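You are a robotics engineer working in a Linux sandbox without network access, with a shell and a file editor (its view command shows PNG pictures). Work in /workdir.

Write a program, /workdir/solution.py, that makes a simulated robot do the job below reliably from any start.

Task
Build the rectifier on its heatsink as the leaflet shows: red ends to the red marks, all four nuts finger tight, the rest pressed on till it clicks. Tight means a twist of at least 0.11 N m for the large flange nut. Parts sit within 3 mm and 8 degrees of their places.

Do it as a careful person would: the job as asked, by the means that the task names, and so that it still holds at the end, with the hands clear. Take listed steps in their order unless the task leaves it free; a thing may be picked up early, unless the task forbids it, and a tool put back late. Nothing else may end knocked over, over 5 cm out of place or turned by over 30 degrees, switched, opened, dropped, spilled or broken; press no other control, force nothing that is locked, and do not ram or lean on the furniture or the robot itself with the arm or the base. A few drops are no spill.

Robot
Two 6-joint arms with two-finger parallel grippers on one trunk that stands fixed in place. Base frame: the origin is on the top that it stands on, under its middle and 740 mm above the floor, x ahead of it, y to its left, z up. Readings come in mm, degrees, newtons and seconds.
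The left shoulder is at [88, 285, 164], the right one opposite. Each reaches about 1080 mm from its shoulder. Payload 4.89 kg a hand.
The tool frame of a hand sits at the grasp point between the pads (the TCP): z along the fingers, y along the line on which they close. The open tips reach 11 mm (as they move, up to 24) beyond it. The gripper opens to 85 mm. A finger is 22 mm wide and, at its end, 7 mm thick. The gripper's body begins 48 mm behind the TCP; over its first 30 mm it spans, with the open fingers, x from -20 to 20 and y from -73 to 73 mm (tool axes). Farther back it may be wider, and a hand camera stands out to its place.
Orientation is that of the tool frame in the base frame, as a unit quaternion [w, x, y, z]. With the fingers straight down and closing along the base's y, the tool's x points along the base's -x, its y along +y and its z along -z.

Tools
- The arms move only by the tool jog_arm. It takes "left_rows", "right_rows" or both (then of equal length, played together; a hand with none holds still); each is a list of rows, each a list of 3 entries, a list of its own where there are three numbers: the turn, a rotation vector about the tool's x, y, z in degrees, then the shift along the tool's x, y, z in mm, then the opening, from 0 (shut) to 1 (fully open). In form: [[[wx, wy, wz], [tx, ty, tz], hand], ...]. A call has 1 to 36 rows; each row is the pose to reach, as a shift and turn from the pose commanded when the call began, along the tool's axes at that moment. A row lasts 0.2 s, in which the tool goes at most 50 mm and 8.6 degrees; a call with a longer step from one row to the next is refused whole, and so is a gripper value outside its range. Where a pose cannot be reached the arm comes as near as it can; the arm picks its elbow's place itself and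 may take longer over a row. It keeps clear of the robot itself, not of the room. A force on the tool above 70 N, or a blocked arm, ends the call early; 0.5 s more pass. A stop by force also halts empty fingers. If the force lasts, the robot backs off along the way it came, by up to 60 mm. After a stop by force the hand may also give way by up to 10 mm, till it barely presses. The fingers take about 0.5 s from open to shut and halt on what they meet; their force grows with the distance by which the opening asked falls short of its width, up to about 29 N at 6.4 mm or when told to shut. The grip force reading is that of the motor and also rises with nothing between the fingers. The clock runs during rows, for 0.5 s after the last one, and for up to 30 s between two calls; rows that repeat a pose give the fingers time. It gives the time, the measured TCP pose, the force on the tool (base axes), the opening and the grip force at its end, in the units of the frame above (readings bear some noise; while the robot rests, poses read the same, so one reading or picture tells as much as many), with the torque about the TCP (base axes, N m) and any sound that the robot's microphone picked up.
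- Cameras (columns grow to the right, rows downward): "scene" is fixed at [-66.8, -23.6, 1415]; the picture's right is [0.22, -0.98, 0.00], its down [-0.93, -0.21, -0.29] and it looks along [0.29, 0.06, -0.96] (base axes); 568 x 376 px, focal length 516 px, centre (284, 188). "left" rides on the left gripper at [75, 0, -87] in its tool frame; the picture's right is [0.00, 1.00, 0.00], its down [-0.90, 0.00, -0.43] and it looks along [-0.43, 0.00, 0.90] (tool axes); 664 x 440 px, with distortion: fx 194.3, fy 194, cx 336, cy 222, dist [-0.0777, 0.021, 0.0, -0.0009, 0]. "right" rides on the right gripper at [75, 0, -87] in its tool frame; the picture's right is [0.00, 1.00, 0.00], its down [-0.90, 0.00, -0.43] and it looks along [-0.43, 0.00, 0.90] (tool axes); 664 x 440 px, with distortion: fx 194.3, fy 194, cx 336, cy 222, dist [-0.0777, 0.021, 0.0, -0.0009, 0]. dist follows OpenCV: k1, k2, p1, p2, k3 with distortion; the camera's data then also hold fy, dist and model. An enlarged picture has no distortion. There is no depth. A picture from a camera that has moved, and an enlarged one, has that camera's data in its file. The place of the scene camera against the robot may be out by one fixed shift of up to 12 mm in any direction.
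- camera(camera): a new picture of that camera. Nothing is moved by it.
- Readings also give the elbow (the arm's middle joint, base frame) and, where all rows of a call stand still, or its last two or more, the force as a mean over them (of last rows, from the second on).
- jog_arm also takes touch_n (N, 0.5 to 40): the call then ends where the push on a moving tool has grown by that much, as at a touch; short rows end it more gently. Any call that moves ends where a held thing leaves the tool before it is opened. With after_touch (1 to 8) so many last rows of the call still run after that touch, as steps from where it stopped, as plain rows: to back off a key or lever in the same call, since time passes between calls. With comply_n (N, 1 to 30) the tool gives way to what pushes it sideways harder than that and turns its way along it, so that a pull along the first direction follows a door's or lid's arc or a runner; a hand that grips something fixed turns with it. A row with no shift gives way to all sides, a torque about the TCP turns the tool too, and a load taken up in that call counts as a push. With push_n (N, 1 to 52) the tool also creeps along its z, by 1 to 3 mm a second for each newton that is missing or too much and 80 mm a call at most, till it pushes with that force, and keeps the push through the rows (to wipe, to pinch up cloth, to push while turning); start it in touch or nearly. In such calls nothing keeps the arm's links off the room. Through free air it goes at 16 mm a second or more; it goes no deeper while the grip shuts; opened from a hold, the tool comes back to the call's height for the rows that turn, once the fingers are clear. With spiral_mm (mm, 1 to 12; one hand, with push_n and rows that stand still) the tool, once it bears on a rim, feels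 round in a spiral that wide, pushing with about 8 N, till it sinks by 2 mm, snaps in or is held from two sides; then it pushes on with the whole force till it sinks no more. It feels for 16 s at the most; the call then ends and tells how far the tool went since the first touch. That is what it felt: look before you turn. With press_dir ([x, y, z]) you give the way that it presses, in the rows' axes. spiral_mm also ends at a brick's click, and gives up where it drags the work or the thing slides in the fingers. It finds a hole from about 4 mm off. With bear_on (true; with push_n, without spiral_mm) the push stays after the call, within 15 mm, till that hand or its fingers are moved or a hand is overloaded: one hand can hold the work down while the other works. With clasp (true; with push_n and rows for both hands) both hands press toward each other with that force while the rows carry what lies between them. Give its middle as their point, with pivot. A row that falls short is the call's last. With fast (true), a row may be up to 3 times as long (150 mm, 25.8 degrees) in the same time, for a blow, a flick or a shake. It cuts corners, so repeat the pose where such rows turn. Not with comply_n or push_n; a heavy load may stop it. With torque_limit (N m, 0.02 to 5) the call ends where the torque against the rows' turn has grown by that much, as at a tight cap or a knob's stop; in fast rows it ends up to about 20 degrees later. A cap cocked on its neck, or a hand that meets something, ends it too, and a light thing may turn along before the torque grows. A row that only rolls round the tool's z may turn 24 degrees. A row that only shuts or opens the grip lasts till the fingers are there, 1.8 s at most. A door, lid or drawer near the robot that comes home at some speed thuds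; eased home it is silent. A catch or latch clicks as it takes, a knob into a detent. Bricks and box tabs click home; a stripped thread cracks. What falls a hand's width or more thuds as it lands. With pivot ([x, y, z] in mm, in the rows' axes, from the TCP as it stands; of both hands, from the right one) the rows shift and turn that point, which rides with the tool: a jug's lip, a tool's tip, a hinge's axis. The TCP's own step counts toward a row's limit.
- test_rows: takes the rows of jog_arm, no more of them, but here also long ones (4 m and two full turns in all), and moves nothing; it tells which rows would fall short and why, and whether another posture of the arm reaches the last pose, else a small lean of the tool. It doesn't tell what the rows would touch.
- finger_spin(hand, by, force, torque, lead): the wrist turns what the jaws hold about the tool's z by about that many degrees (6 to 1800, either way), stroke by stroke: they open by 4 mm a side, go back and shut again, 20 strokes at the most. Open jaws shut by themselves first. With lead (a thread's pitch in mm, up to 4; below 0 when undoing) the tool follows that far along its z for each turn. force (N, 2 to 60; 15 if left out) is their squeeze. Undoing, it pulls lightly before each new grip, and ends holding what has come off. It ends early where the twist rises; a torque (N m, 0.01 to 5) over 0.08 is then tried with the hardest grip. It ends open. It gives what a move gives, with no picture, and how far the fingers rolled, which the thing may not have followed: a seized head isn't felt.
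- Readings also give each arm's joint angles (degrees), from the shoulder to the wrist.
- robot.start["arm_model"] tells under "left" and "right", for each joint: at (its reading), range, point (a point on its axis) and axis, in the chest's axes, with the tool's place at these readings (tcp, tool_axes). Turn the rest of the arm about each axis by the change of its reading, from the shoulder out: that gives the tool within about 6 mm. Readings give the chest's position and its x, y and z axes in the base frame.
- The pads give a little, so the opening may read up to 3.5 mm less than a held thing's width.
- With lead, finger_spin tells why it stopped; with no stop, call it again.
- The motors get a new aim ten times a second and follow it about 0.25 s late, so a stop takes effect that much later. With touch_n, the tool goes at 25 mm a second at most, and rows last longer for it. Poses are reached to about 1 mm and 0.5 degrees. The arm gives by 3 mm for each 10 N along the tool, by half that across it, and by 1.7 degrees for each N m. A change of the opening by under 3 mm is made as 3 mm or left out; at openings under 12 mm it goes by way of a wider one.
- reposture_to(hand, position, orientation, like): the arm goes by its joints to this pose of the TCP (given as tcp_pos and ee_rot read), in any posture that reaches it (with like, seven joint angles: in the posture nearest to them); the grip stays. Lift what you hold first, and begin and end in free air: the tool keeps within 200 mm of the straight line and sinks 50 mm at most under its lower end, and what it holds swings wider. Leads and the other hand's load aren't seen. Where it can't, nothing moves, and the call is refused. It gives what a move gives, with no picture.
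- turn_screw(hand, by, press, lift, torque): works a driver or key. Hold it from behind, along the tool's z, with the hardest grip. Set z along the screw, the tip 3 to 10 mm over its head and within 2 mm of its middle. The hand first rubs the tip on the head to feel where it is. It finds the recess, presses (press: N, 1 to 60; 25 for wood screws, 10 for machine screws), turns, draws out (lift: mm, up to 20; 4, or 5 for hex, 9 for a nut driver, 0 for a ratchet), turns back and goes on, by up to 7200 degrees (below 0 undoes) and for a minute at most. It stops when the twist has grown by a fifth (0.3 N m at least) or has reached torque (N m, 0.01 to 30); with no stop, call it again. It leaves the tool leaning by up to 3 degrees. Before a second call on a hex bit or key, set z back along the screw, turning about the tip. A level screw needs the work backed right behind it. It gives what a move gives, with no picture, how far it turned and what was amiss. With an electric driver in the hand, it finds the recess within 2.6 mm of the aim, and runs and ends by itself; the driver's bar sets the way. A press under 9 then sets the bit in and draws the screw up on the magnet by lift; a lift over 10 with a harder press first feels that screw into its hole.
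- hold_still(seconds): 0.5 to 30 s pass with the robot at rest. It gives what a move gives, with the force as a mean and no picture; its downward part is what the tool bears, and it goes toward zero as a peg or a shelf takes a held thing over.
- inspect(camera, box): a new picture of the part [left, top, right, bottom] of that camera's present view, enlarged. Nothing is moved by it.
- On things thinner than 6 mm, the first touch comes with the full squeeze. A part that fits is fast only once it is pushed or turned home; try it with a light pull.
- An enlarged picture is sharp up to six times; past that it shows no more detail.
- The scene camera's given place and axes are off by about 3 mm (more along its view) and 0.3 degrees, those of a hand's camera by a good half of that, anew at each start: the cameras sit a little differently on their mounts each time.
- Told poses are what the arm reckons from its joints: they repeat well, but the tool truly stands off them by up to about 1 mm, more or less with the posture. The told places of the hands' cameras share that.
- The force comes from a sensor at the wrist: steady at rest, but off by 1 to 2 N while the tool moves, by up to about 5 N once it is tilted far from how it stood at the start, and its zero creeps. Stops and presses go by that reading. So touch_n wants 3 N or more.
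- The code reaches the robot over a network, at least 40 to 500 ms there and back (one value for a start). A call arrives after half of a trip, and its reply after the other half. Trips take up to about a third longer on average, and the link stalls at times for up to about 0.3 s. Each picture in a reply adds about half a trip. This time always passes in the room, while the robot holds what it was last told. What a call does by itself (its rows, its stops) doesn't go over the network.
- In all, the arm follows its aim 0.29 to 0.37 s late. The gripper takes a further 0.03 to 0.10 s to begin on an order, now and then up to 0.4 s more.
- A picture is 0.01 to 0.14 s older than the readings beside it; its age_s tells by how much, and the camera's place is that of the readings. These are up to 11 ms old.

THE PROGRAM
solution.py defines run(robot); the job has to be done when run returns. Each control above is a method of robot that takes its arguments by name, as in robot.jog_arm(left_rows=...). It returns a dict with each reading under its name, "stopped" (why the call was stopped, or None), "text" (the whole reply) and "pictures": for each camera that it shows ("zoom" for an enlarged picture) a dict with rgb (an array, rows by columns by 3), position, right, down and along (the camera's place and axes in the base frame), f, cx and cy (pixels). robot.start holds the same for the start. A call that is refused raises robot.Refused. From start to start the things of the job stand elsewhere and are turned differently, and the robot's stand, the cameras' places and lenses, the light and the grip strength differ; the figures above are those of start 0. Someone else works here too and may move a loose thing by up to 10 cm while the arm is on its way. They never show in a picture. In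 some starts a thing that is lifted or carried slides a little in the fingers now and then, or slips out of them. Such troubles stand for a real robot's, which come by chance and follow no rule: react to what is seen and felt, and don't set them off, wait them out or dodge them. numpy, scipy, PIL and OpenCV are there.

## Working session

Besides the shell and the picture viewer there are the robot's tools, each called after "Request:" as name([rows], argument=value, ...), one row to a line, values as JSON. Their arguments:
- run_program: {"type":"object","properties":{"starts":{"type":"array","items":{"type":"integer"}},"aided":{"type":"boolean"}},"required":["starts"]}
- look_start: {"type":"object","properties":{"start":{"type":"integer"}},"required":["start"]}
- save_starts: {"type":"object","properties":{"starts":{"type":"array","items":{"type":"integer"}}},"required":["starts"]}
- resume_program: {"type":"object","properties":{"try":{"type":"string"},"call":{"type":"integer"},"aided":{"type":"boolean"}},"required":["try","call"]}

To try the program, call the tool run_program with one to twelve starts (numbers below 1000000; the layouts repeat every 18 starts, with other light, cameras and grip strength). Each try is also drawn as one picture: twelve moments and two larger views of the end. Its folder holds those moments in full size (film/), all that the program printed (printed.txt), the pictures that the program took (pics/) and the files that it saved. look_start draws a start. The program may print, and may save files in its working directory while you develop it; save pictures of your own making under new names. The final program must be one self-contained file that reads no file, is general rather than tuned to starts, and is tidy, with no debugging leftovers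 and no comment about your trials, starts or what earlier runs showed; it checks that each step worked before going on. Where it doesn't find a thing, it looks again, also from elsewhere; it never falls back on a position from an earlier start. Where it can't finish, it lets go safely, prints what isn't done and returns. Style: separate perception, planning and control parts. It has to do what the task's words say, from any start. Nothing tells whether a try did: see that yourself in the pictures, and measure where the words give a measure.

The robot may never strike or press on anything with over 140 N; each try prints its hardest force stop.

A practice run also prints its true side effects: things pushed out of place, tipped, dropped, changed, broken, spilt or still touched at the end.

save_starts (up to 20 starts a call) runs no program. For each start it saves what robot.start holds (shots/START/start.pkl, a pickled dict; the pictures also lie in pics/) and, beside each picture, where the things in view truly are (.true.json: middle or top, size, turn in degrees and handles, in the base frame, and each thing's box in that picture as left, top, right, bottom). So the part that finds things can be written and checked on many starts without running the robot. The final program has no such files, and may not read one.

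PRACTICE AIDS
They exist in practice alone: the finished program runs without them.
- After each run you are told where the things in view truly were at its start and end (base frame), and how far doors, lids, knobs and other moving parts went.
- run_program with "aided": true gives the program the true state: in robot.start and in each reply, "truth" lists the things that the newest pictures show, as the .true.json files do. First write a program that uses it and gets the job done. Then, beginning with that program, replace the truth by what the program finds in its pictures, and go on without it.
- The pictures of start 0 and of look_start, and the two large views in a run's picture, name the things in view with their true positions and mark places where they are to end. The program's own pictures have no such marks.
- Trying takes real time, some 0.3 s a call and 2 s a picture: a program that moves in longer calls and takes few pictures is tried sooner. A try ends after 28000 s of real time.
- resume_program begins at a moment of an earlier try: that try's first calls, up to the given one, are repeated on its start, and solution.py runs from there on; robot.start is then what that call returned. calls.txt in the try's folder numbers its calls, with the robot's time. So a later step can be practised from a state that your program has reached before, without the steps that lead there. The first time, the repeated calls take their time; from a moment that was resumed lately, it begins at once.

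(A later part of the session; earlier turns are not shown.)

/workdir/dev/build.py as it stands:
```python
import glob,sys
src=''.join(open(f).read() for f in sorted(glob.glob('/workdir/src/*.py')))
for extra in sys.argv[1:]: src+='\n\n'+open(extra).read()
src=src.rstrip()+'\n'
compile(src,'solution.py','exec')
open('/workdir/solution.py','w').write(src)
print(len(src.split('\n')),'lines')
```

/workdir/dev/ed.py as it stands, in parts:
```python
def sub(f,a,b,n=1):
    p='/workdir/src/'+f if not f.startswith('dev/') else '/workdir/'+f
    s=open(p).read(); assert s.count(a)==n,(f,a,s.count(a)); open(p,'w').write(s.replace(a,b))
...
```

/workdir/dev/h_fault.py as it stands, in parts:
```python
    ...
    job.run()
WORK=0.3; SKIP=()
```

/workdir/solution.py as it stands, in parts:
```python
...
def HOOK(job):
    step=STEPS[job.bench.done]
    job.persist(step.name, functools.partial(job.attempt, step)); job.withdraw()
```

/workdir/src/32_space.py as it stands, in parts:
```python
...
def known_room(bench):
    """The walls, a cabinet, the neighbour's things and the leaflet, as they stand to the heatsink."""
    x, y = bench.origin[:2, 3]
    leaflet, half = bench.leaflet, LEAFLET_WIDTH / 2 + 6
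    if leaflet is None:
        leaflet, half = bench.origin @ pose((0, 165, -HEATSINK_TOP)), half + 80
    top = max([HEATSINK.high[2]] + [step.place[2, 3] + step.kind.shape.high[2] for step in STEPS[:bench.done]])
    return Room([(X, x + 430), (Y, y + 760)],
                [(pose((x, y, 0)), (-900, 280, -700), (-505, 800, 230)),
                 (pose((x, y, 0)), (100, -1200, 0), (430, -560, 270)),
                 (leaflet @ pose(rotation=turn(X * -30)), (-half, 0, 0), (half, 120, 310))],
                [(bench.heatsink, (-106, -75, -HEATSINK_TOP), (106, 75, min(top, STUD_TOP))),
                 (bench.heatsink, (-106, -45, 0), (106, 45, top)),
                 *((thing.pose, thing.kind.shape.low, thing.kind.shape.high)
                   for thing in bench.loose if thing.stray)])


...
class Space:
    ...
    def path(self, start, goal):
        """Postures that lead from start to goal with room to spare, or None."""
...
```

```bash
cd /workdir && python3 - <<'EOF'
import sys; sys.path.insert(0,'dev')
from ed import *
sub('32_space.py','(-106, -45, 0), (106, 45, top)','(-98, -40, 0), (98, 40, top)')
EOF
python3 dev/g12.py 265 | tail -n 3; cat src/26_find.py | sed -n 1,400p
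```

```text
265 325 base gap 130 l0 l0 r4 l0 l0 l0 r0 r0 r0 l0 l0 l0
265 375 base gap 130 l0 l0 r2 l0 l0 l2 r0 r0 r0 l0 l0 l3
265 425 base gap 130 l0 l0 -- l0 r0 -- r0 l5 -- r0 l0 --
def ramp(value, zero, one):
    return np.clip((value - zero) / (one - zero), 0, 1)


def colour_maps(rgb, bench):
    """For each colour of the parts, how well every pixel agrees with it (0 to 1)."""
    red, green, blue = cv2.split(np.log((rgb + 4) / (bench + 4)).astype(np.float32))
    light = np.maximum(np.maximum(red, green), blue)
    tint, hue = cv2.cartToPolar(red - green, blue - green, angleInDegrees=True)

    def hued(middle, width, least):
        return ramp(np.abs(wrap(hue - middle)), width + 3, width - 3) * ramp(tint, 0.6 * least, 1.2 * least)

    pale = ramp(tint, 0.24, 0.14)
    maps = {"red": hued(5, 24, 0.28), "yellow": hued(-90, 13, 0.5), "blue": hued(140, 28, 0.34),
            "wood": hued(-63, 12, 0.22), "white": pale * ramp(light, 0.12, 0.3),
            "black": ramp(tint, 0.4, 0.25) * ramp(light, -0.2, -0.55),
            "thing": ramp(np.hypot(tint / 0.06, light / 0.2), 0.7, 1.3)}
    glare = (np.maximum(0.5 * ramp(light, 0.35, 0.55), 0.8 * ramp(rgb[..., 0], 225, 245))
             * (1 - np.maximum(maps["red"], maps["yellow"])))
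    maps["copper"] = np.maximum(hued(-38, 16, 0.26), glare)
    maps["brass"] = np.maximum(hued(-66, 14, 0.18), glare)
    maps["steel"] = np.maximum(hued(145, 35, 0.085) * ramp(tint, 0.55, 0.4), 0.8 * maps["white"])
    maps["blank"] = maps["white"]
    maps["hole"] = np.maximum(ramp(light, -0.15, -0.45), 0.4 * maps["steel"])
    return maps


class Thing:
    """A part of some kind at a pose. `quality` tells how well the pictures bore it out.
    A `stray` was found by a search, and need not lie flat on the bench."""

    def __init__(self, kind, where, quality=1.0, stray=False):
        self.kind, self.pose, self.quality, self.stray = kind, where, quality, stray

    @property
    def middle(self):
        return apply(self.pose, self.kind.shape.middle)

    @property
    def hull(self):
        return apply(self.pose, self.kind.shape.hull)


def tip_over(up):
    """The least rotation that makes a direction point straight up."""
    axis = np.cross(up, Z)
    return turn((unit(axis) if axis.any() else X) * angle_between(up, Z))


def resting(kind, up, yaw, spot):
    """The pose of a part that lies with one direction up, its middle straight over a spot."""
    rotation = turn(Z * yaw) @ tip_over(up)
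    middle = rotation @ kind.shape.middle
    return pose(spot - [middle[0], middle[1], (kind.shape.hull @ rotation[2]).min()], rotation)


def nearest_lie(kind, where):
    """The direction that points up when a part is laid down with the least turn from a pose."""
    up = where[2, :3]
    if up[2] > 0.7:
        return Z
    lies = [turn(Z * yaw) @ lie for lie in kind.ups for yaw in range(0, 360, kind.period or 10)]
    return max(lies, key=lambda lie: lie @ up)


def laid_down(kind, where, view):
    """The nearest pose in which a part rests on the bench, on the same line of sight."""
    shape = kind.shape
    rotation = tip_over(where[:3, :3] @ nearest_lie(kind, where)) @ where[:3, :3]
    height = ((shape.middle - shape.hull) @ rotation[2]).max()
    middle = view.on_level(view.project(apply(where, shape.middle)), height)
    return pose(middle - rotation @ shape.middle, rotation)


def stencils(shape, where, project, size):
    """How a shape looks from above: a mask for each of its colours, and one for all of it."""
    patches = [(apply(where, solid.points), solid.colour) for solid in shape.solids]
    patches.sort(key=lambda patch: round(patch[0][:, 2].mean()))
    patches += [(apply(where, mark.points), mark.colour) for mark in shape.marks
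                if mark.colour and where[2, :3] @ mark.normal > 0.7]
    colours = list({colour for _, colour in patches})
    labels = np.zeros(size, np.uint8)
    for points, colour in patches:
        fill(labels, project(points), 1 + colours.index(colour))
    return {colour: labels == 1 + k for k, colour in enumerate(colours) if colour}, labels > 0


CLEAR_FIND, LEAST_FIND = 0.75, 0.5


class Finder:
    """Finds the parts in a plan view. `free` is where they are still looked for, and `riddles`
    are the patches (colour, area, spot) that no part explains well."""

    def __init__(self, plan, spheres, fixtures=()):
        self.plan, self.riddles = plan, []
        hidden = (~plan.seen).astype(np.uint8)
        for *centre, radius in spheres[spheres[:, 2] + spheres[:, 3] < plan.eye[2] - 30]:
            sight = unit(centre - plan.eye)
            across = unit(np.cross(sight, Y))
            rim = circle(radius, sides=12) @ np.array([across, np.cross(sight, across)])
            fill(hidden, plan.project(centre + rim), 1)
        for shape, where in hand_cover(plan):
            for solid in shape.solids:
                fill(hidden, plan.project(apply(where, solid.points)), 1)
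        self.open = hidden == 0
        self.free = self.open.copy()
        for shape, where in fixtures:
            self.block_out(shape, where, 3.0)
        self.maps = colour_maps(plan.smooth, bench_colour(plan.smooth, self.free))

    def block_out(self, shape, where, margin=2.0):
        mask = np.zeros(self.free.shape, np.uint8)
        for solid in shape.solids:
            fill(mask, self.plan.project(apply(where, solid.points)), 1)
        self.free &= ~grown(mask, round(margin / self.plan.pixel_size))

    def claim(self, thing):
        """Blocks out a thing, but not a link that lies on its rest."""
        above = self.free & (self.maps["copper"] > 0.55) & (thing.kind is LINK_REST)
        self.block_out(thing.kind.shape, thing.pose)
        self.free |= above

    def keep_to(self, outline):
        mask = np.zeros(self.free.shape, np.uint8)
        fill(mask, self.plan.project(outline), 1)
        self.free &= mask > 0

    def shows(self, points, mask=None):
        """Which of the points lie in the part of the picture that is open to view."""
        pixels = self.plan.project(points)
        mask = self.open if mask is None else mask
        inside = self.plan.contains(pixels) & (points[..., 2] < self.plan.eye[2])
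        column, row = np.where(inside[..., None], pixels, 0).round().astype(int).transpose(-1, *range(pixels.ndim - 1))
        return inside & mask[row, column]

    def misses(self, thing):
        """Whether the spot of a thing is in clear view, and it is not there."""
        return self.shows(thing.hull, self.free).all() and self.agreement(thing.kind, thing.pose) < 0.25

    def blobs(self, colour, usable, least_width=0):
        """Areas (mm^2), middles, half sizes and masks of the patches of a colour, largest first."""
        mask = ((self.maps[colour] > 0.55) & usable).astype(np.uint8)
        mask = cv2.morphologyEx(mask, cv2.MORPH_CLOSE, np.ones((3, 3), np.uint8))
        size = round(least_width / self.plan.pixel_size / 2) * 2 + 1
        mask = cv2.morphologyEx(mask, cv2.MORPH_OPEN, np.ones((size, size), np.uint8))
        _, labels, stats, _ = cv2.connectedComponentsWithStats(mask)
        for k in 1 + np.argsort(-stats[1:, 4]):
            yield (stats[k, 4] * self.plan.pixel_size ** 2, stats[k, :2] + stats[k, 2:4] // 2,
                   stats[k, 2:4].max() / 2, lambda k=k: labels == k)

    def heatsink(self, done):
        """The fit of the heatsink with the parts of so many steps, by its two red marks, or None."""
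        marks = [self.plan.on_level(middle, HEATSINK_TOP) for area, middle, *_
                 in self.blobs("red", self.open) if 110 < area < 420]
        fits = []
        for a, b in itertools.permutations(marks, 2):
            if abs(np.linalg.norm(b - a) - 72) < 6:
                start = pose((a + b) / 2, turn(Z * heading(b - a))) @ pose((0, 57, 0))
                fits.append(fit_pose([self.plan], assembly_shape(done), start,
                                     spread((4, 4, 0.5), (0.1, 0.1, 3)), covers=hand_cover))
        best = max(fits, key=lambda fit: fit.share, default=None)
        return best if best and best.share > 0.45 and best.count > 200 else None

    def parts(self, kinds, tumbled):
        """The parts of these kinds that lie on the bench. Those of a tumbled kind may lie any
        way up. Clear finds come first, doubtful ones share out what is left."""
        found, doubtful = [], []
        for colour, rivals in itertools.groupby(kinds, lambda kind: kind.colour):
            rivals, untried = list(rivals), np.ones_like(self.free)
            lies = [(kind, up) for kind in rivals for up in kind.ups
                    if up is Z or kind in tumbled or kind.unsteady]
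            for _ in range(12):
                blobs = self.blobs(colour, self.free & untried, rivals[0].least_width)
                area, middle, half, mask = next(blobs, (0,) * 4)
                if area < rivals[0].least_area:
                    break
                thing = self.identify(lies, middle, half)
                if thing and thing.quality > CLEAR_FIND:
                    found.append(thing)
                    self.claim(thing)
                else:
                    doubtful += [thing] if thing else []
                    self.riddles.append((colour, area, self.plan.on_level(middle, 12.0)))
                    untried &= ~mask()
        for thing in sorted(doubtful, key=lambda thing: -thing.quality * thing.kind.shape.radius ** 0.1):
            if self.agreement(thing.kind, thing.pose) > 0.3:
                found.append(thing)
                self.claim(thing)
        return found

    def _evidence(self, colour, middle, half):
        """A cut-out round a pixel: 1 for the colour, -1 against it, 0 where that isn't known."""
        cut = [cv2.remap(image, pixel_grid(2 * half, 2 * half) + np.float32(middle - half), None,
                         cv2.INTER_NEAREST) for image in (self.maps[colour], self.free.view(np.uint8))]
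        return (2 * cut[0] - 1) * cut[1]

    def identify(self, lies, middle, half):
        """The part that best explains a patch round a pixel, given as (kind, up) what it may be."""
        radius = lies[0][0].shape.radius / self.plan.pixel_size
        if half > 3 * radius:
            return None
        things = [self.refine(kind, where) for kind, where in self._guesses(lies, middle, half)]
        best = max(things, key=lambda thing: thing.quality + 0.06 * (thing.pose[2, 2] > 0.9))
        return best if best.quality > LEAST_FIND else None

    def _guesses(self, lies, middle, half):
        """The few resting poses that explain the colours round a pixel best."""
        radius = lies[0][0].shape.radius / self.plan.pixel_size
        step = max(1, round(radius / 22))
        size = round(1.25 * radius / step) + 3
        play = round(min(half, radius) * 0.6 / step) + 3
        reach = size + play

        @functools.lru_cache(maxsize=None)
        def evidence(colour):
            return cv2.resize(self._evidence(colour, middle, reach * step), (2 * reach, 2 * reach),
                              interpolation=cv2.INTER_AREA)

        guesses = []
        for kind, up in lies:
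            height = apply(resting(kind, up, 0, np.zeros(3)), kind.shape.middle)[2]
            spot = self.plan.on_level(middle, height) * (1, 1, 0)
            for yaw in kind.yaws(up, 400):
                masks, whole = stencils(kind.shape, resting(kind, up, yaw, spot),
                                        lambda p: (self.plan.project(p) - middle + 0.5) / step + size - 0.5,
                                        (2 * size, 2 * size))
                masks = {colour: mask.astype(np.float32) for colour, mask in masks.items()}
                score = sum(cv2.matchTemplate(evidence(colour), mask, cv2.TM_CCORR)
                            for colour, mask in masks.items())
                _, gain, _, corner = cv2.minMaxLoc(score)
                pixel = middle + (np.array(corner) - play) * step
                guesses.append((gain, kind, tuple(up), yaw, self.plan.on_level(pixel, height) * (1, 1, 0)))
        guesses.sort(key=lambda guess: -guess[0])
        chosen = []
        for gain, kind, up, yaw, spot in guesses:
            period = (kind.period or 1) if abs(up[2]) > 0.99 else 360
            if (gain >= guesses[0][0] - 0.3 * abs(guesses[0][0]) and len(chosen) < 6
                    and not any(kind is k and up == u and abs(wrap(yaw - y, period)) < 25
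                                for k, u, y, _ in chosen)):
                chosen.append((kind, up, yaw, spot))
        return [(kind, resting(kind, np.array(up), yaw, spot)) for kind, up, yaw, spot in chosen]

    def refine(self, kind, start):
        """The part fitted near a pose: lying flat, or else propped on something."""
        reach = min(12.0, max(4.0, kind.shape.radius / 9 / self.plan.pixel_size))
        reaches = (reach, 0.7 * reach, *FINE_REACHES[2:])
        flat = fit_pose([self.plan], kind.shape, start, spread((4, 4, 0.3), (0.3, 0.3, 8)), reaches, hand_cover)
        fits = [(flat.share, flat)]
        if kind.shape.radius > 40:
            free = fit_pose([self.plan], kind.shape, flat.pose, spread((8, 8, 8), (8, 8, 8)), reaches, hand_cover)
            fits.append((free.share - 0.06, free))
        share, fit = max(fits, key=lambda pair: pair[0])
        return Thing(kind, fit.pose, math.sqrt(max(share, 0) * self.agreement(kind, fit.pose)))

    def agreement(self, kind, where):
        """How well the colours on and round a part agree with a pose of it (0 to 1)."""
        middle = self.plan.project(apply(where, kind.shape.middle)).round()
        half = round(1.4 * kind.shape.radius / self.plan.pixel_size) + 8
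        masks, whole = stencils(kind.shape, where, lambda p: self.plan.project(p) - middle + half,
                                (2 * half, 2 * half))
        evidence = {colour: self._evidence(colour, middle, half) for colour in {*masks, kind.colour}}
        known = evidence[kind.colour] != 0
        if not any(mask.any() for mask in masks.values()) or known[whole].mean() < 0.6:
            return 0.0
        shares = [(mask.sum() ** 0.5, 0.5 + 0.5 * evidence[colour][mask].mean())
                  for colour, mask in masks.items() if mask.any()]
        weights, shares = np.array(shares).T
        inside = np.exp(np.average(np.log(0.1 + 0.9 * shares), weights=weights))
        distance = cv2.distanceTransform((~whole).view(np.uint8), cv2.DIST_L2, 3) * self.plan.pixel_size
        around = np.maximum(evidence[kind.colour][(distance > 1.5) & (distance < 5)], 0).mean()
        return float(np.clip(inside - (0.5 if kind.colour == "black" else 1.2) * around, 0, 1))


class LeafletFinder:
    """Gathers, picture by picture, where the lower edge of the leaflet behind the heatsink runs."""

    def __init__(self, heatsink):
        self.frames = [heatsink @ pose((0, distance, -HEATSINK_TOP), turn(Z * yaw))
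                       for yaw in range(-9, 10) for distance in range(140, 270, 3)]
        self.along = np.arange(-380, 381, 5.0)
        self.votes = np.zeros((len(self.frames), len(self.along)))

    def add(self, finder):
        line = self.along[:, None] * X
        sides = []
        for offsets in ((3, 7, 14), (-3, -7, -14)):
            points = [np.array([apply(frame, line + Y * offset) for frame in self.frames]) for offset in offsets]
            sides.append((np.mean([lookup(finder.maps["thing"], finder.plan.project(p)) for p in points], 0),
                          finder.shows(points[-1])))
        (behind, open_behind), (before, open_before) = sides
        self.votes += (behind - before - 0.35) * open_behind * open_before

    def best(self):
        """The pose of the middle of that edge, or None while too little of it was seen."""
        sums = cv2.boxFilter(self.votes, -1, (round(LEAFLET_WIDTH / 5) + 1, 1), normalize=False,
                             borderType=cv2.BORDER_CONSTANT) - np.abs(self.along) / 1000
        row, column = np.unravel_index(sums.argmax(), sums.shape)
        return self.frames[row] @ pose(self.along[column] * X) if sums.max() > 8 else None
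```

```bash
cd /workdir && sed -e '/def tighten/,/job.tighten=tighten/d' -e 's/^WORK=0.3/WORK=0.4/' dev/h_fault.py > dev/h_fault2.py && cat dev/h_fault2.py | tail -5 && python3 dev/build.py dev/trace.py dev/h_fault2.py
```

```text
            except Setback: pass
        tr('DROP',step.name,'over work' if over else 'bench',f2(arm.load[:3,3])); arm.open_to(FULL_OPENING); arm.set_opening(0); arm.move(shifted(arm.aim,Z*20),5)
    job.install=faulty
    job.run()
WORK=0.4; SKIP=()
2905 lines
```

Request:
run_program(starts=[9,4,44])

```text
start 9: the program ran to its end; ended at 1693 s after 530 calls; force stops 0; side effects: none; picture: runs/039_start9/film.png
truly, at the start (base frame, mm): red sleeved link middle [240.0, 461.0, 30.0], turned 4.0 degrees; black sleeved link middle [454.0, 605.0, 21.0], turned -175.0 degrees; diode module middle [312.0, 630.0, 18.0], turned 74.0 degrees; large flange nut middle [393.0, 358.0, 6.0], turned -109.0 degrees; diode module middle [123.0, 535.0, 18.0], turned 90.0 degrees; large flange nut middle [202.0, -65.0, 6.0], turned 23.0 degrees; terminal boot middle [399.0, 280.0, 14.0], turned 64.0 degrees; current sensor middle [98.0, 282.0, 9.0], turned -95.0 degrees; thermal switch middle [183.0, 111.0, 10.0], turned -168.0 degrees; snubber capacitor middle [252.0, 81.0, 13.0], turned 177.0 degrees; leaflet middle [576.0, 343.0, 133.0], turned -91.0 degrees; finned heatsink middle [265.0, 275.0, 33.0], turned -90.0 degrees
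truly, at the end (base frame, mm): red sleeved link middle [246.0, 265.0, 57.0], turned 3.0 degrees; black sleeved link middle [454.0, 605.0, 21.0], turned -175.0 degrees; diode module middle [265.0, 311.0, 64.0], turned -90.0 degrees; large flange nut middle [393.0, 358.0, 6.0], turned -109.0 degrees; large flange nut middle [-13.0, 119.0, 6.0], turned -25.0 degrees; diode module middle [265.0, 239.0, 64.0], turned -90.0 degrees; large flange nut middle [65.0, 217.0, 6.0], turned 7.0 degrees; large flange nut middle [202.0, -65.0, 6.0], turned 23.0 degrees; terminal boot middle [399.0, 280.0, 14.0], turned 64.0 degrees; current sensor middle [346.0, 14.0, 9.0], turned -134.0 degrees; thermal switch middle [300.0, 197.0, 56.0], turned -130.0 degrees; snubber capacitor middle [229.0, 353.0, 59.0], turned -91.0 degrees; finned heatsink middle [265.0, 275.0, 33.0], turned -90.0 degrees; leaflet middle [576.0, 343.0, 133.0], turned -91.0 degrees; link rest middle [330.0, 507.0, 7.0], turned -93.0 degrees
[93] first diode module: the part has left the fingers
[266] bold diode module [366.  94.] left 10
[266] bold diode module [209. 538.] left 12
[293] bold diode module [366.  94.] left 10
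[293] bold diode module [209. 538.] left 13
[327] bold diode module [366.  94.] left 10
[327] bold diode module [209. 538.] left 12
[335] second diode module: the fingers met something beside the diode module
[340] bold diode module [366.  94.] left 10
[340] bold diode module [209. 538.] left 18
[351] bold diode module [366.  94.] left 10
[351] bold diode module [209. 538.] left 17
[437] second diode module: the part has left the fingers
[582] snubber capacitor: the part has left the fingers
[677] thermal switch: the part has left the fingers
[793] red link: the part has left the fingers
[900] red link: no way to take the red sleeved link
[934] red link: no way to take the red sleeved link
[969] red link: no way to take the red sleeved link
[1004] red link: no way to take the red sleeved link
[1038] red link: no way to take the red sleeved link
[1073] red link: no way to take the red sleeved link
[1107] red link: no way to take the red sleeved link
[1188] red link: no way to take the red sleeved link
[1223] red link: no way to take the red sleeved link
[1258] red link: no way to take the red sleeved link
[1292] red link: no way to take the red sleeved link
[1373] red link: no way to take the red sleeved link
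[1408] red link: no way to take the red sleeved link
[1442] red link: no way to take the red sleeved link
[1477] red link: no way to take the red sleeved link
[1512] red link: no way to take the red sleeved link
[1546] red link: no way to take the red sleeved link
[1625] red link: no way to take the red sleeved link
[1660] red link: no way to take the red sleeved link
in g
    r=f(*a,**k); after(r,*a,**k); return r
                 ~~~~~^^^^^^^^^^
  File "solution.py", line 2845, in <lambda>
    wrapf('fit_work',lambda r,v,d,H,c,dist:(note(v,'work',done=d,start=H,pose=r.pose),tr(' work',vid(v),round(r.share,2),r.count,diff(r.pose,H,HEATSINK),f2(r.pose[:3,3]))))
                                                                                      ~~^^^^^^^^^^^^^^^^^^^^^^^^^^^^^^^^^^^^^^^^^^^^^^^^^^^^^^^^^^^^^^^^^^^^^^^^^^^^^^^^^^
  File "solution.py", line 2803, in tr
    if time.time()-T0[0]>3000: T0[0]+=600; raise Watchdog('real time is up')
                                           ^^^^^^^^^^^^^^^^^^^^^^^^^^^^^^^^^
<run_path>.Watchdog: real time is up

start 4: the program ran to its end; ended at 2108 s after 645 calls; force stops 0; side effects: none; picture: runs/039_start4/film.png
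truly, at the start (base frame, mm): red sleeved link middle [267.0, 536.0, 21.0], turned -7.0 degrees; black sleeved link middle [456.0, 261.0, 21.0], turned 71.0 degrees; diode module middle [188.0, 409.0, 18.0], turned -130.0 degrees; large flange nut middle [254.0, 27.0, 6.0], turned -47.0 degrees; large flange nut middle [416.0, 68.0, 6.0], turned -144.0 degrees; diode module middle [145.0, 187.0, 18.0], turned 89.0 degrees; large flange nut middle [418.0, 351.0, 6.0], turned 178.0 degrees; large flange nut middle [343.0, 39.0, 6.0], turned -23.0 degrees; terminal boot middle [407.0, 2.0, 14.0], turned 162.0 degrees; current sensor middle [209.0, -109.0, 9.0], turned -125.0 degrees; thermal switch middle [462.0, 92.0, 10.0], turned -50.0 degrees; snubber capacitor middle [170.0, 89.0, 13.0], turned -20.0 degrees; finned heatsink middle [315.0, 225.0, 33.0], turned -90.0 degrees; link rest middle [410.0, 460.0, 7.0], turned -90.0 degrees; leaflet middle [629.0, 225.0, 133.0], turned -90.0 degrees
truly, at the end (base frame, mm): red sleeved link middle [296.0, 206.0, 93.0], turned -90.0 degrees; black sleeved link middle [335.0, 244.0, 93.0], turned 90.0 degrees; diode module middle [315.0, 261.0, 64.0], turned -90.0 degrees; large flange nut middle [441.0, 262.0, 8.0], turned 163.0 degrees; large flange nut middle [310.0, 215.0, 54.0], turned -159.0 degrees; diode module middle [315.0, 189.0, 64.0], turned -90.0 degrees; large flange nut middle [335.0, 261.0, 81.0], turned 35.0 degrees; large flange nut middle [295.0, 189.0, 81.0], turned 155.0 degrees; terminal boot middle [407.0, 2.0, 14.0], turned 162.0 degrees; current sensor middle [209.0, -109.0, 9.0], turned -125.0 degrees; thermal switch middle [350.0, 147.0, 56.0], turned -11.0 degrees; snubber capacitor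 middle [279.0, 303.0, 59.0], turned 90.0 degrees; finned heatsink middle [315.0, 225.0, 33.0], turned -90.0 degrees; leaflet middle [629.0, 225.0, 133.0], turned -90.0 degrees; link rest middle [411.0, 460.0, 7.0], turned -89.0 degrees
[68] first diode module: the part has left the fingers
[182] second diode module: the spot for the part is not free
[231] second diode module: the part has left the fingers
[418] snubber capacitor: the part has left the fingers
[522] thermal switch: the part has left the fingers
[609] red link: the part has left the fingers
[759] black link: the part has left the fingers
[823] nut 1: the part has left the fingers
[1019] nut 2: the part has left the fingers
[1223] nut 3: the part has left the fingers
[1275] nut 3: no way to take the large flange nut
[1309] nut 3: no way to take the large flange nut
[1344] nut 3: no way to take the large flange nut
[1379] nut 3: no way to take the large flange nut
[1414] nut 3: no way to take the large flange nut
[1448] nut 3: no way to take the large flange nut
[1483] nut 3: no way to take the large flange nut
[1518] nut 3: no way to take the large flange nut
[1553] nut 3: no way to take the large flange nut
[1588] nut 3: no way to take the large flange nut
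[1622] nut 3: no way to take the large flange nut
[1657] nut 3: no way to take the large flange nut
[1692] nut 3: no way to take the large flange nut
[1727] nut 3: no way to take the large flange nut
[1762] nut 3: no way to take the large flange nut
[1796] nut 3: no way to take the large flange nut
[1831] nut 3: no way to take the large flange nut
[1866] nut 3: no way to take the large flange nut
[1901] nut 3: no way to take the large flange nut
[1935] nut 3: no way to take the large flange nut
[1970] nut 3: no way to take the large flange nut
[2005] nut 3: no way to take the large flange nut
[2040] nut 3: no way to take the large flange nut
[2075] nut 3: no way to take the large flange nut
in g
    r=f(*a,**k); after(r,*a,**k); return r
                 ~~~~~^^^^^^^^^^
  File "solution.py", line 2845, in <lambda>
    wrapf('fit_work',lambda r,v,d,H,c,dist:(note(v,'work',done=d,start=H,pose=r.pose),tr(' work',vid(v),round(r.share,2),r.count,diff(r.pose,H,HEATSINK),f2(r.pose[:3,3]))))
                                                                                      ~~^^^^^^^^^^^^^^^^^^^^^^^^^^^^^^^^^^^^^^^^^^^^^^^^^^^^^^^^^^^^^^^^^^^^^^^^^^^^^^^^^^
  File "solution.py", line 2803, in tr
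    if time.time()-T0[0]>3000: T0[0]+=600; raise Watchdog('real time is up')
                                           ^^^^^^^^^^^^^^^^^^^^^^^^^^^^^^^^^
<run_path>.Watchdog: real time is up

start 44: the program ran to its end; ended at 2251 s after 1238 calls; force stops 0; side effects: none; picture: runs/039_start44/film.png
truly, at the start (base frame, mm): red sleeved link middle [244.0, 656.0, 21.0], turned -38.0 degrees; black sleeved link middle [496.0, 630.0, 21.0], turned 1.0 degrees; diode module middle [446.0, 298.0, 18.0], turned 78.0 degrees; large flange nut middle [270.0, 517.0, 6.0], turned -16.0 degrees; large flange nut middle [117.0, 100.0, 6.0], turned 70.0 degrees; diode module middle [442.0, 431.0, 18.0], turned -167.0 degrees; large flange nut middle [275.0, 11.0, 6.0], turned 25.0 degrees; large flange nut middle [300.0, 114.0, 6.0], turned -128.0 degrees; terminal boot middle [411.0, 182.0, 14.0], turned -178.0 degrees; current sensor middle [126.0, 303.0, 9.0], turned -126.0 degrees; thermal switch middle [324.0, -32.0, 10.0], turned 83.0 degrees; snubber capacitor middle [438.0, 117.0, 13.0], turned -165.0 degrees; finned heatsink middle [315.0, 325.0, 33.0], turned -90.0 degrees; link rest middle [410.0, 560.0, 7.0], turned -90.0 degrees; leaflet middle [617.0, 304.0, 133.0], turned -89.0 degrees
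truly, at the end (base frame, mm): red sleeved link middle [294.0, 306.0, 93.0], turned -90.0 degrees; black sleeved link middle [334.0, 343.0, 93.0], turned 90.0 degrees; diode module middle [315.0, 361.0, 64.0], turned -90.0 degrees; large flange nut middle [295.0, 361.0, 81.0], turned 156.0 degrees; large flange nut middle [292.0, 290.0, 91.0], turned 11.0 degrees; diode module middle [315.0, 289.0, 64.0], turned -90.0 degrees; large flange nut middle [295.0, 289.0, 81.0], turned -144.0 degrees; large flange nut middle [335.0, 361.0, 81.0], turned 96.0 degrees; terminal boot middle [411.0, 182.0, 14.0], turned -178.0 degrees; current sensor middle [126.0, 303.0, 9.0], turned -126.0 degrees; thermal switch middle [350.0, 247.0, 56.0], turned 2.0 degrees; snubber capacitor middle [279.0, 403.0, 59.0], turned -89.0 degrees
[80] first diode module: the part has left the fingers
[191] second diode module: the part has left the fingers
[232] second diode module: the diode module has moved
[399] snubber capacitor: the part has left the fingers
[482] thermal switch: the part has left the fingers
[555] red link: the part has left the fingers
[600] black link: the part has left the fingers
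[603] bold black sleeved link [146. 263.] right 15
[724] nut 1: the part has left the fingers
[903] nut 2: the part has left the fingers
[1140] nut 3: the part has left the fingers
[1377] nut 4: the part has left the fingers
[1440] nut 4: no way to take the large flange nut
[1541] nut 4: no large flange nut is in sight
[1632] nut 4: no large flange nut is in sight
[1709] nut 4: no large flange nut is in sight
[1776] nut 4: no large flange nut is in sight
[1844] nut 4: no large flange nut is in sight
[1907] nut 4: no large flange nut is in sight
[1977] nut 4: no large flange nut is in sight
[2048] nut 4: no large flange nut is in sight
[2111] nut 4: no large flange nut is in sight
[2173] nut 4: no large flange nut is in sight
[2247] nut 4: no large flange nut is in sight
[2247] Giving up (nut 4 did not work out). Not done: nut 4, terminal boot, current sensor.
```

```bash
cd /workdir && wc -l src/* && ls runs 2>/dev/null | tail -20; ls; cat dev/build.py
```

```text
    82 src/00_head.py
   159 src/10_shapes.py
   222 src/12_parts.py
   137 src/20_view.py
    84 src/22_fit.py
    71 src/24_plan.py
   302 src/26_find.py
    65 src/27_measure.py
   175 src/27_search.py
   111 src/28_bench.py
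   110 src/30_kinematics.py
   175 src/32_space.py
   287 src/34_moves.py
    73 src/36_lookout.py
   202 src/40_control.py
    75 src/42_crew.py
   463 src/50_job.py
  2793 total
034_start1
034_start2
035_start1
035_start2
036_start1
036_start10
036_start2
036_start3
037_start180
037_start184
037_start185
037_start187
037_start189
037_start192
037_start195
037_start196
038_start196
039_start4
039_start44
039_start9
dev
pics
runs
shots
solution.py
src
start0
v
import glob,sys
src=''.join(open(f).read() for f in sorted(glob.glob('/workdir/src/*.py')))
for extra in sys.argv[1:]: src+='\n\n'+open(extra).read()
src=src.rstrip()+'\n'
compile(src,'solution.py','exec')
open('/workdir/solution.py','w').write(src)
print(len(src.split('\n')),'lines')
```

```bash
cd /workdir && cat src/50_job.py
```

```text
# ======================================================================================
# The job
# ======================================================================================

FIRST_LOOKS = (("right", -40), ("left", 240), ("right", -180), ("left", 80))
ATTEMPTS, LOOKS, PATIENCE = 30, 9, 900.0
PUSH, FIRM_PUSH, TIGHT = 28.0, 40.0, 0.18
MISHAPS = (Setback, ArithmeticError, LookupError, ValueError, cv2.error)


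class Progress:
    """How far the part of a step has come: whether it is `laid` in its place and `fast` there,
    and how often it has been pressed or turned anew."""

    def __init__(self):
        self.laid, self.fast, self.efforts = False, False, 0


class Job:
    """Fits the parts step by step, and checks each before it goes on."""

    def __init__(self, robot):
        self.crew, self.bench, self.progress = Crew(robot), None, Progress()
        self.lookouts, self.bearings = [], itertools.count(0, 75)

    @property
    def arm(self):
        return self.crew.arm

    def planner(self, planner=Planner):
        self.crew.room = known_room(self.bench)
        return planner(self.bench, self.crew.linkages, self.arm.side, self.arm.posture)

    def run(self):
        try:
            self.persist("the heatsink", self.find_heatsink)
            self.persist("the survey", self.survey)
            for step in STEPS[self.bench.done:]:
                self.persist(step.name, functools.partial(self.attempt, step))
                self.bench.done, self.progress = self.bench.done + 1, Progress()
                print(f"{step.name}: done")
        except Setback as setback:
            undone = STEPS[self.bench.done if self.bench else 0:]
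            print(f"Giving up ({setback}). Not done: {', '.join(step.name for step in undone)}.")
        self.withdraw()

    def persist(self, name, action):
        """Repeats an action till it tells that it is done, but not for ever."""
        deadline = self.crew.clock + PATIENCE
        for _ in range(ATTEMPTS):
            try:
                self.recover()
                if action():
                    return
            except MISHAPS as mishap:
                print(f"{name}: {mishap}")
            if self.crew.clock > deadline:
                break
        raise Setback(f"{name} did not work out")

    def recover(self):
        """Leaves the hand empty and in free air."""
        arm = self.arm
        if arm.holding:
            self.put_back()
        elif arm.hold:
            self.bench.lose(arm.hold.kind, apply(arm.load, arm.hold.kind.shape.middle))
            arm.hold = None
        if self.bench:
            if arm.hand == 0 and arm.width > 1:
                arm.open_to(arm.width + 8)
            self.crew.back_out()

    def withdraw(self):
        for _ in range(4):
            try:
                self.recover()
                self.crew.park()
                return
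            except MISHAPS as mishap:
                print(f"While withdrawing: {mishap}")

    # ---- Looking round

    def plan_view(self, low, high, tiles):
        views = [self.arm.look(), *(self.arm.look_at(tile, 6) for tile in tiles)]
        return PlanView(views, low, high, 0.7)

    def find_heatsink(self):
        self.crew.raise_hands()
        for side, y in FIRST_LOOKS:
            self.crew.use(side)
            self.arm.set_opening(FULL_OPENING)
            self.crew.go(pose((275, y, LOOKOUT_HEIGHT), pointing_down(0)))
            plan = self.plan_view(*tiles_over(np.array([(100, y - 340, 0), (500, y + 420, 0)], float), np.ones(2)))
            fit = Finder(plan, self.crew.spheres()).heatsink(0)
            if fit:
                self.bench = Bench(fit.pose)
                self.take_in(plan)
                return True
        raise Setback("it is not in sight")

    def take_in(self, plan, tumbled=()):
        """Enters what a plan view shows."""
        bench, spheres = self.bench, self.crew.spheres()
        finder = Finder(plan, spheres, bench.fixtures()[:1 + bench.done])
        bench.leaflet_finder.add(finder)
        bench.leaflet = bench.leaflet_finder.best()
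        if bench.leaflet is not None:
            finder.block_out(LEAFLET, bench.leaflet, 3.0)
        finder.keep_to(bench.outline)
        bench.loose = [thing for thing in bench.loose if not finder.misses(thing)]
        for thing in finder.parts([kind for kind in KINDS if bench.left(kind)], tumbled):
            bench.add(thing)
        bench.riddles = [riddle for riddle in bench.riddles if not finder.shows(riddle[2])] + finder.riddles
        seen = in_sight(plan, spheres, hand_cover(plan) + bench.fixtures()[:1], bench.cells)
        bench.looks[seen & finder.shows(bench.cells)] += 1

    def look_round(self, tumbled=()):
        """One more look from where most is seen of what is still wanted."""
        side, tool = best_lookout(self.planner(), self.crew.lenses, self.lookouts[-8:])
        self.lookouts.append(tool)
        self.crew.use(side)
        self.arm.set_opening(FULL_OPENING)
        self.crew.go(tool)
        seen = in_sight(self.arm.predicted_view(tool), self.crew.spheres(), [], self.bench.cells)
        self.take_in(self.plan_view(*tiles_over(self.bench.cells[seen], self.bench.wanted()[seen])), tumbled)

    def survey(self):
        """Looks round till all is found, or nearly all of the bench has been seen."""
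        bench = self.bench
        for _ in range(LOOKS):
            complete = bench.leaflet is not None and all(len(bench.known(kind)) == kind.count for kind in KINDS)
            if complete or len(self.lookouts) >= 4:
                break
            self.look_round()
        return True

    def search(self, kind, spot, reach):
        """Looks from two sides for a part that may lie in any pose near a spot. Tells whether it is there."""
        bench, searches = self.bench, []
        side, tools = best_stands(self.planner(), self.crew.lenses, spot, reach, next(self.bearings))
        self.crew.use(side)
        self.arm.set_opening(FULL_OPENING)
        for tool in tools:
            self.crew.go(tool)
            view = self.arm.look_at(spot + np.c_[circle(reach), np.zeros(24)], 0.5 * kind.shape.radius)
            align(view, bench)
            searches.append(Search(view, self.crew.spheres(), bench, kind, spot, reach))
        stray = find_stray(searches)
        if stray:
            bench.add(stray)
        return stray in bench.loose

    def find(self, kind):
        """The loose parts of a kind to choose from. It looks round first where none is known well,
        or where something has been stirred up; in between it searches where one may have got to."""
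        bench = self.bench
        for look in range(LOOKS):
            known = [thing for thing in bench.known(kind) if thing.quality > 0.62 - 0.06 * max(0, look - 3)]
            if known and not (bench.stirred and (look == 0 or look < 3 and len(known) < bench.left(kind))):
                bench.stirred = False
                return ([thing for thing in known if thing.stray]
                        or [thing for thing in known if thing.quality > known[0].quality - 0.2])
            if look in (1, 3) and kind in bench.lost:
                self.search(kind, (bench.heatsink[:3, 3] if look == 1 else bench.lost[kind]) + 12 * Z, 115)
            elif look in (3, 5, 7) and (spot := bench.next_riddle(kind)) is not None:
                self.search(kind, spot, 30)
            else:
                self.look_round({*bench.lost, kind} if look > 1 else {*bench.lost})
        raise Setback(f"no {kind.name} is in sight")

    # ---- Taking and setting down

    def attempt(self, step):
        """Gets on with a step. Tells whether its part is fitted."""
        if not self.progress.laid:
            self.fetch(step)
        return self.progress.laid and (self.progress.fast or self.secure(step))

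    def fetch(self, step):
        """Takes a part to its place, or else makes that easier for the next attempt."""
        thing, move = self.choose(self.find(step.kind), step)
        self.approach(thing, move)
        if not (thing.stray or self.look_closely(thing)):
            return
        if thing.kind is step.kind:
            thing, move = self.choose([thing], step)
            if thing.kind is not step.kind:
                return
            self.approach(thing, move)
        with self.noting(move.side, thing.pose @ move.hold.tool):
            self.take(thing, move)
        with self.noting(move.side, move.goal @ move.hold.tool):
            if move.final:
                self.install(step, inverse(self.bench.place(step)) @ move.goal)
            else:
                self.set_down(move.goal, move.hold)

    @contextlib.contextmanager
    def noting(self, side, tool):
        """Notes where an arm fails, so that the next plan goes another way."""
        try:
            yield
        except Setback as setback:
            self.bench.mishaps += [(side, tool)] * setback.weight
            raise

    def choose(self, things, step):
        """The thing to move next, and the move: one of the things if possible, else a neighbour."""
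        for planner in (self.planner(), self.planner(BoldPlanner)):
            for plan in (planner.direct, planner.relay):
                moves = [(thing, move) for thing in things if (move := plan(thing, step))]
                if moves:
                    return min(moves, key=lambda pair: pair[1].cost)
            neighbour, move = planner.clear_away(things[0])
            if move:
                return neighbour, move
        self.reconsider(things[0])
        raise Setback(f"no way to take the {step.kind.name}")

    def reconsider(self, thing):
        """Searches for a part that may not lie as it seemed to. Tells whether it is there."""
        self.bench.remove(thing)
        found = self.search(thing.kind, thing.middle, 30)
        if not found:
            self.bench.refute(thing)
        return found

    def approach(self, thing, move):
        with self.noting(move.side, thing.pose @ move.hold.tool):
            self.crew.use(move.side, move.parking)
            self.arm.set_opening(move.opening)
            self.crew.go_before(thing.pose @ move.hold.tool)

    def look_closely(self, thing):
        """Makes sure of a part from above. Tells whether it plainly rests there; if not, it is
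        searched for, and the next attempt starts from what that shows."""
        bench, kind = self.bench, thing.kind
        rivals = [other for other in KINDS if other.colour == kind.colour and bench.left(other)]
        tumbled = rivals if kind in bench.lost or thing.pose[2, 2] < 0.9 else []
        seen = examine(self.arm.look_at(thing.hull, 35), thing, rivals, tumbled, self.crew.spheres(),
                       bench.fixtures())
        if seen and seen.kind is not kind:
            bench.refute(thing)
            bench.add(seen)
        elif seen and seen.quality > 0.72 and (seen.pose[2, 2] > 0.98 or not kind.unsteady):
            thing.pose, thing.quality = seen.pose, max(seen.quality, 0.8)
            return True
        elif not self.reconsider(thing) and seen:
            bench.add(Thing(kind, seen.pose, seen.quality + 0.1, stray=True))
        return False

    def take(self, thing, move):
        arm, hold = self.arm, move.hold
        tool = thing.pose @ hold.tool
        over = tip_reach(move.opening) - apply(inverse(hold.tool), hold.grip.patch)[:, 2].min() + 16
        arm.move(tool @ pose(-Z * over))
        fit = fit_lying(arm.look_at(thing.hull, 6), thing, self.bench.cover())
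        if fit.share < 0.45:
            self.bench.refute(thing)
            raise Setback(f"the {thing.kind.name} has moved")
        thing.pose = fit.pose
        tool = thing.pose @ hold.tool
        arm.move(tool @ pose(-Z * (over - 4)))
        if arm.feel(tool, 7.0, 5.0) and gap(arm.tool, tool)[0] > 2.5:
            self.bench.suspect(thing.middle, 130)
            raise Setback(f"the fingers met something beside the {thing.kind.name}", 1)
        arm.open_to(0)
        slip = inverse(tool) @ arm.tool
        arm.hold = Hold(thing.kind, hold.grip, hold.tool @ pose(slip[:3, 3] * (1, 0, 1)))
        if not arm.holding:
            arm.hold = None
            arm.open_to(move.opening)
            raise Setback(f"the fingers did not close on the {thing.kind.name}", 1)
        self.bench.remove(thing)
        self.crew.back_out(40)
        self.check_hold(self.look_at_load())

    def look_at_load(self, also=np.zeros((0, 3)), margin=6):
        arm = self.arm
        return arm.look_at(np.vstack([apply(arm.load, arm.hold.kind.shape.hull), also]), margin)

    def check_hold(self, view):
        """Measures how the part sits in the fingers."""
        arm, hold = self.arm, self.arm.hold
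        fit = fit_held(view, hold.kind, inverse(hold.tool))
        if fit.share < 0.3:
            raise Setback(f"the {hold.kind.name} is not seen in the fingers as it should be")
        arm.hold = Hold(hold.kind, hold.grip, inverse(fit.pose) @ view.tool)

    def put_back(self):
        """Lays the part in the hand on a free spot, however it hangs."""
        arm = self.arm
        with contextlib.suppress(Setback):
            self.check_hold(self.look_at_load(margin=20))
        self.crew.back_out()
        goal = self.planner().unload(arm.side, self.crew.parking, arm.hold, arm.load)
        with self.noting(arm.side, goal @ arm.hold.tool):
            self.set_down(goal, arm.hold, anyway=True)

    def set_down(self, goal, planned, anyway=False):
        """Lowers the part till it touches. Where that comes too early, it lets go only `anyway`.
        A part that has swung out of the planned hold is left to swing back as it touches."""
        arm, kind, tool = self.arm, planned.kind, goal @ self.arm.hold.tool
        if gap(arm.hold.tool, planned.tool)[1] > 15 or not self.crew.has_room(tool):
            tool = goal @ planned.tool
        self.crew.go_over(tool)
        if not anyway:
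            lowest = apply(tool @ inverse(arm.hold.tool), kind.shape.hull)[:, 2].min()
            arm.move(shifted(tool, Z * (34 - lowest)))
        arm.feel(shifted(tool, -Z * 6), step=5.0)
        early = arm.tool[2, 3] > tool[2, 3] + 9
        if early and not anyway:
            self.bench.suspect(goal[:3, 3], 100)
            raise Setback("the spot for the part is not free")
        if early or angle_between(settled(kind, goal[2, :3]), goal[2, :3]) > 9:
            self.bench.lose(kind, goal[:3, 3])
        else:
            self.bench.loose.append(Thing(kind, goal, 0.95))
        self.let_go()

    def let_go(self):
        arm = self.arm
        width, arm.hold = arm.hold.grip.width, None
        arm.open_to(width + 10)
        self.crew.back_out(60)

    # ---- Fitting

    def install(self, step, variant):
        """Puts the held part in its place; `variant` is its turn there, where that is free."""
        arm, bench = self.arm, self.bench

        def aim(height):
            return shifted(bench.place(step) @ variant @ arm.hold.tool, Z * height)

        self.check_upright(step, aim(0))
        self.crew.go_over(aim(0))
        self.locate_work(arm.look_at(apply(bench.heatsink, HEATSINK.hull)), 4.0)
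        self.check_hold(self.look_at_load())
        self.check_upright(step, aim(0))
        arm.move(aim(step.entry + 6))
        for _ in range(3):
            view = self.look_at_load(apply(bench.place(step), step.kind.shape.hull), 20)
            self.check_hold(view)
            self.locate_work(view, 1.5)
            self.check_upright(step, aim(0))
            miss = gap(arm.tool, aim(step.entry + 6))
            arm.move(aim(step.entry + 6))
            if miss[0] < 1.5 and miss[1] < 1:
                break
        {"click": self.click_home, "lay": self.lay_on, "screw": self.screw_on}[step.fastening](step, aim)

    def locate_work(self, view, distance):
        arm, bench = self.arm, self.bench
        covers = bench.fitted_nuts()
        if arm.hold:
            covers.append((arm.hold.kind.shape, view.tool @ inverse(arm.hold.tool)))
        fit = fit_work(view, bench.done, bench.heatsink, covers, distance)
        if fit.share > 0.35:
            bench.heatsink = fit.pose
        return fit.share > 0.35

    def check_upright(self, step, tool):
        """A part has to be taken anew if it has slid too far to be fitted with the tool at a pose."""
        hold = self.arm.hold
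        tip = apply(hold.tool, Z * tip_reach(hold.grip.width)) - hold.grip.middle
        if (angle_between(hold.tool[:3, 2], -Z) > (4 if step.kind is NUT else 10) or tip[2] > 0
                or step.kind is NUT and np.linalg.norm(tip[:2]) > 1.8 or not self.crew.has_room(tool)):
            raise Setback(f"the {step.kind.name} has slid in the fingers")

    def click_home(self, step, aim):
        arm, progress = self.arm, self.progress
        arm.move(aim(step.entry + 3))
        progress.fast = arm.press(PUSH, 3, spiral_mm=3)
        if not progress.fast and (not arm.holding or arm.tool[2, 3] - aim(0)[2, 3] > min(step.entry - 2, 5)):
            raise Setback("it does not go in")
        progress.laid = True
        self.let_go()

    def lay_on(self, step, aim):
        arm = self.arm
        arm.feel(aim(-3), step=2.0)
        if arm.tool[2, 3] - aim(0)[2, 3] > 3.5:
            raise Setback("it does not go over the studs")
        self.progress.laid = True
        self.let_go()

    def screw_on(self, step, aim):
        """Starts the nut on its thread, and tries that with a light pull before the fingers open."""
        arm = self.arm
        if not arm.feel(aim(step.entry - 4), step=1.5):
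            raise Setback("it did not meet the stud")
        arm.twist(45, arm.load[:3, 3], 4.0)
        height = arm.tool[2, 3]
        if not arm.feel(shifted(arm.aim, Z * 5), step=1.0) or arm.tool[2, 3] > height + 1.5:
            raise Setback("its thread did not catch")
        self.progress.laid, arm.hold = True, None
        arm.press(4.0)
        self.tighten(step.entry - 1.2)

    def tighten(self, travel):
        """Spins the nut down. It is fast if the twist rises once it has gone down that far."""
        rolled, stop = 0.0, None
        while not stop and rolled < 360 * (travel + 5) / PITCH:
            angle, stop = self.arm.spin(1800, TIGHT)
            rolled += max(angle, 100)
        self.progress.fast = "torque asked" in (stop or "") and rolled > 360 * travel / PITCH
        if self.arm.width < 19:
            self.arm.open_to(23)
        self.crew.back_out(60)

    def secure(self, step):
        """Looks at a part that is laid in its place, and makes it fast. Tells whether it is."""
        progress, rise = self.progress, self.check_placed(step)
        if step.fastening == "lay" or step.fastening == "click" and progress.efforts > 1 and rise < 1:
            return True
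        progress.efforts += 1
        if step.fastening == "click":
            self.press_home(step)
        else:
            self.turn_anew(step, rise)
        return progress.fast

    def check_placed(self, step):
        """Looks whether the part is in its place. Gives how far it stands above its seat."""
        arm, bench = self.arm, self.bench
        view = arm.look_at(apply(bench.place(step), step.kind.shape.hull), 20)
        self.locate_work(view, 4.0)
        place, middle = bench.place(step), step.kind.shape.middle
        fit = fit_placed(view, step.kind, place, bench.fitted())
        *miss, rise = apply(fit.pose, middle) - apply(place, middle)
        if (fit.share < 0.35 or math.hypot(*miss) > 2.5 or angle_between(fit.pose[:3, 2], Z) > 5
                or rise > (2.5 if step.fastening == "lay" else 8.0)):
            self.progress = Progress()
            bench.lose(step.kind, place[:3, 3])
            raise Setback("it does not sit in its place")
        return rise

    def press_home(self, step):
        """Presses on the part with the finger tips, astride the tab where that comes through."""
        arm, opening = self.arm, 8 if step.kind is SENSOR else 0
        tool = self.planner().working_pose(arm.side, self.crew.parking, step, step.press, opening)
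        arm.set_opening(opening)
        self.crew.go_before(tool)
        arm.move(shifted(tool, Z * 9))
        self.progress.fast = arm.press(FIRM_PUSH, 10)
        self.crew.back_out(60)

    def turn_anew(self, step, rise):
        """Takes a new grip on a nut that stands on its stud, and tightens it."""
        arm, opening = self.arm, 24
        tool = self.planner().working_pose(arm.side, self.crew.parking, step, rise + 4.5, opening)
        arm.set_opening(opening)
        self.crew.go_before(tool)
        arm.move(shifted(tool, Z * 20))
        arm.feel(tool, 7.0)
        self.tighten(rise - 1.2)


def run(robot):
    Job(robot).run()
```

```bash
cd /workdir && python3 dev/build.py && grep -c "HOOK\|trace" solution.py; rm -rf /tmp/src_040 && cp -r src /tmp/src_040 && cp solution.py /tmp/solution_040.py && tail -5 solution.py
```

```text
2794 lines
0
        self.tighten(rise - 1.2)


def run(robot):
    Job(robot).run()
```

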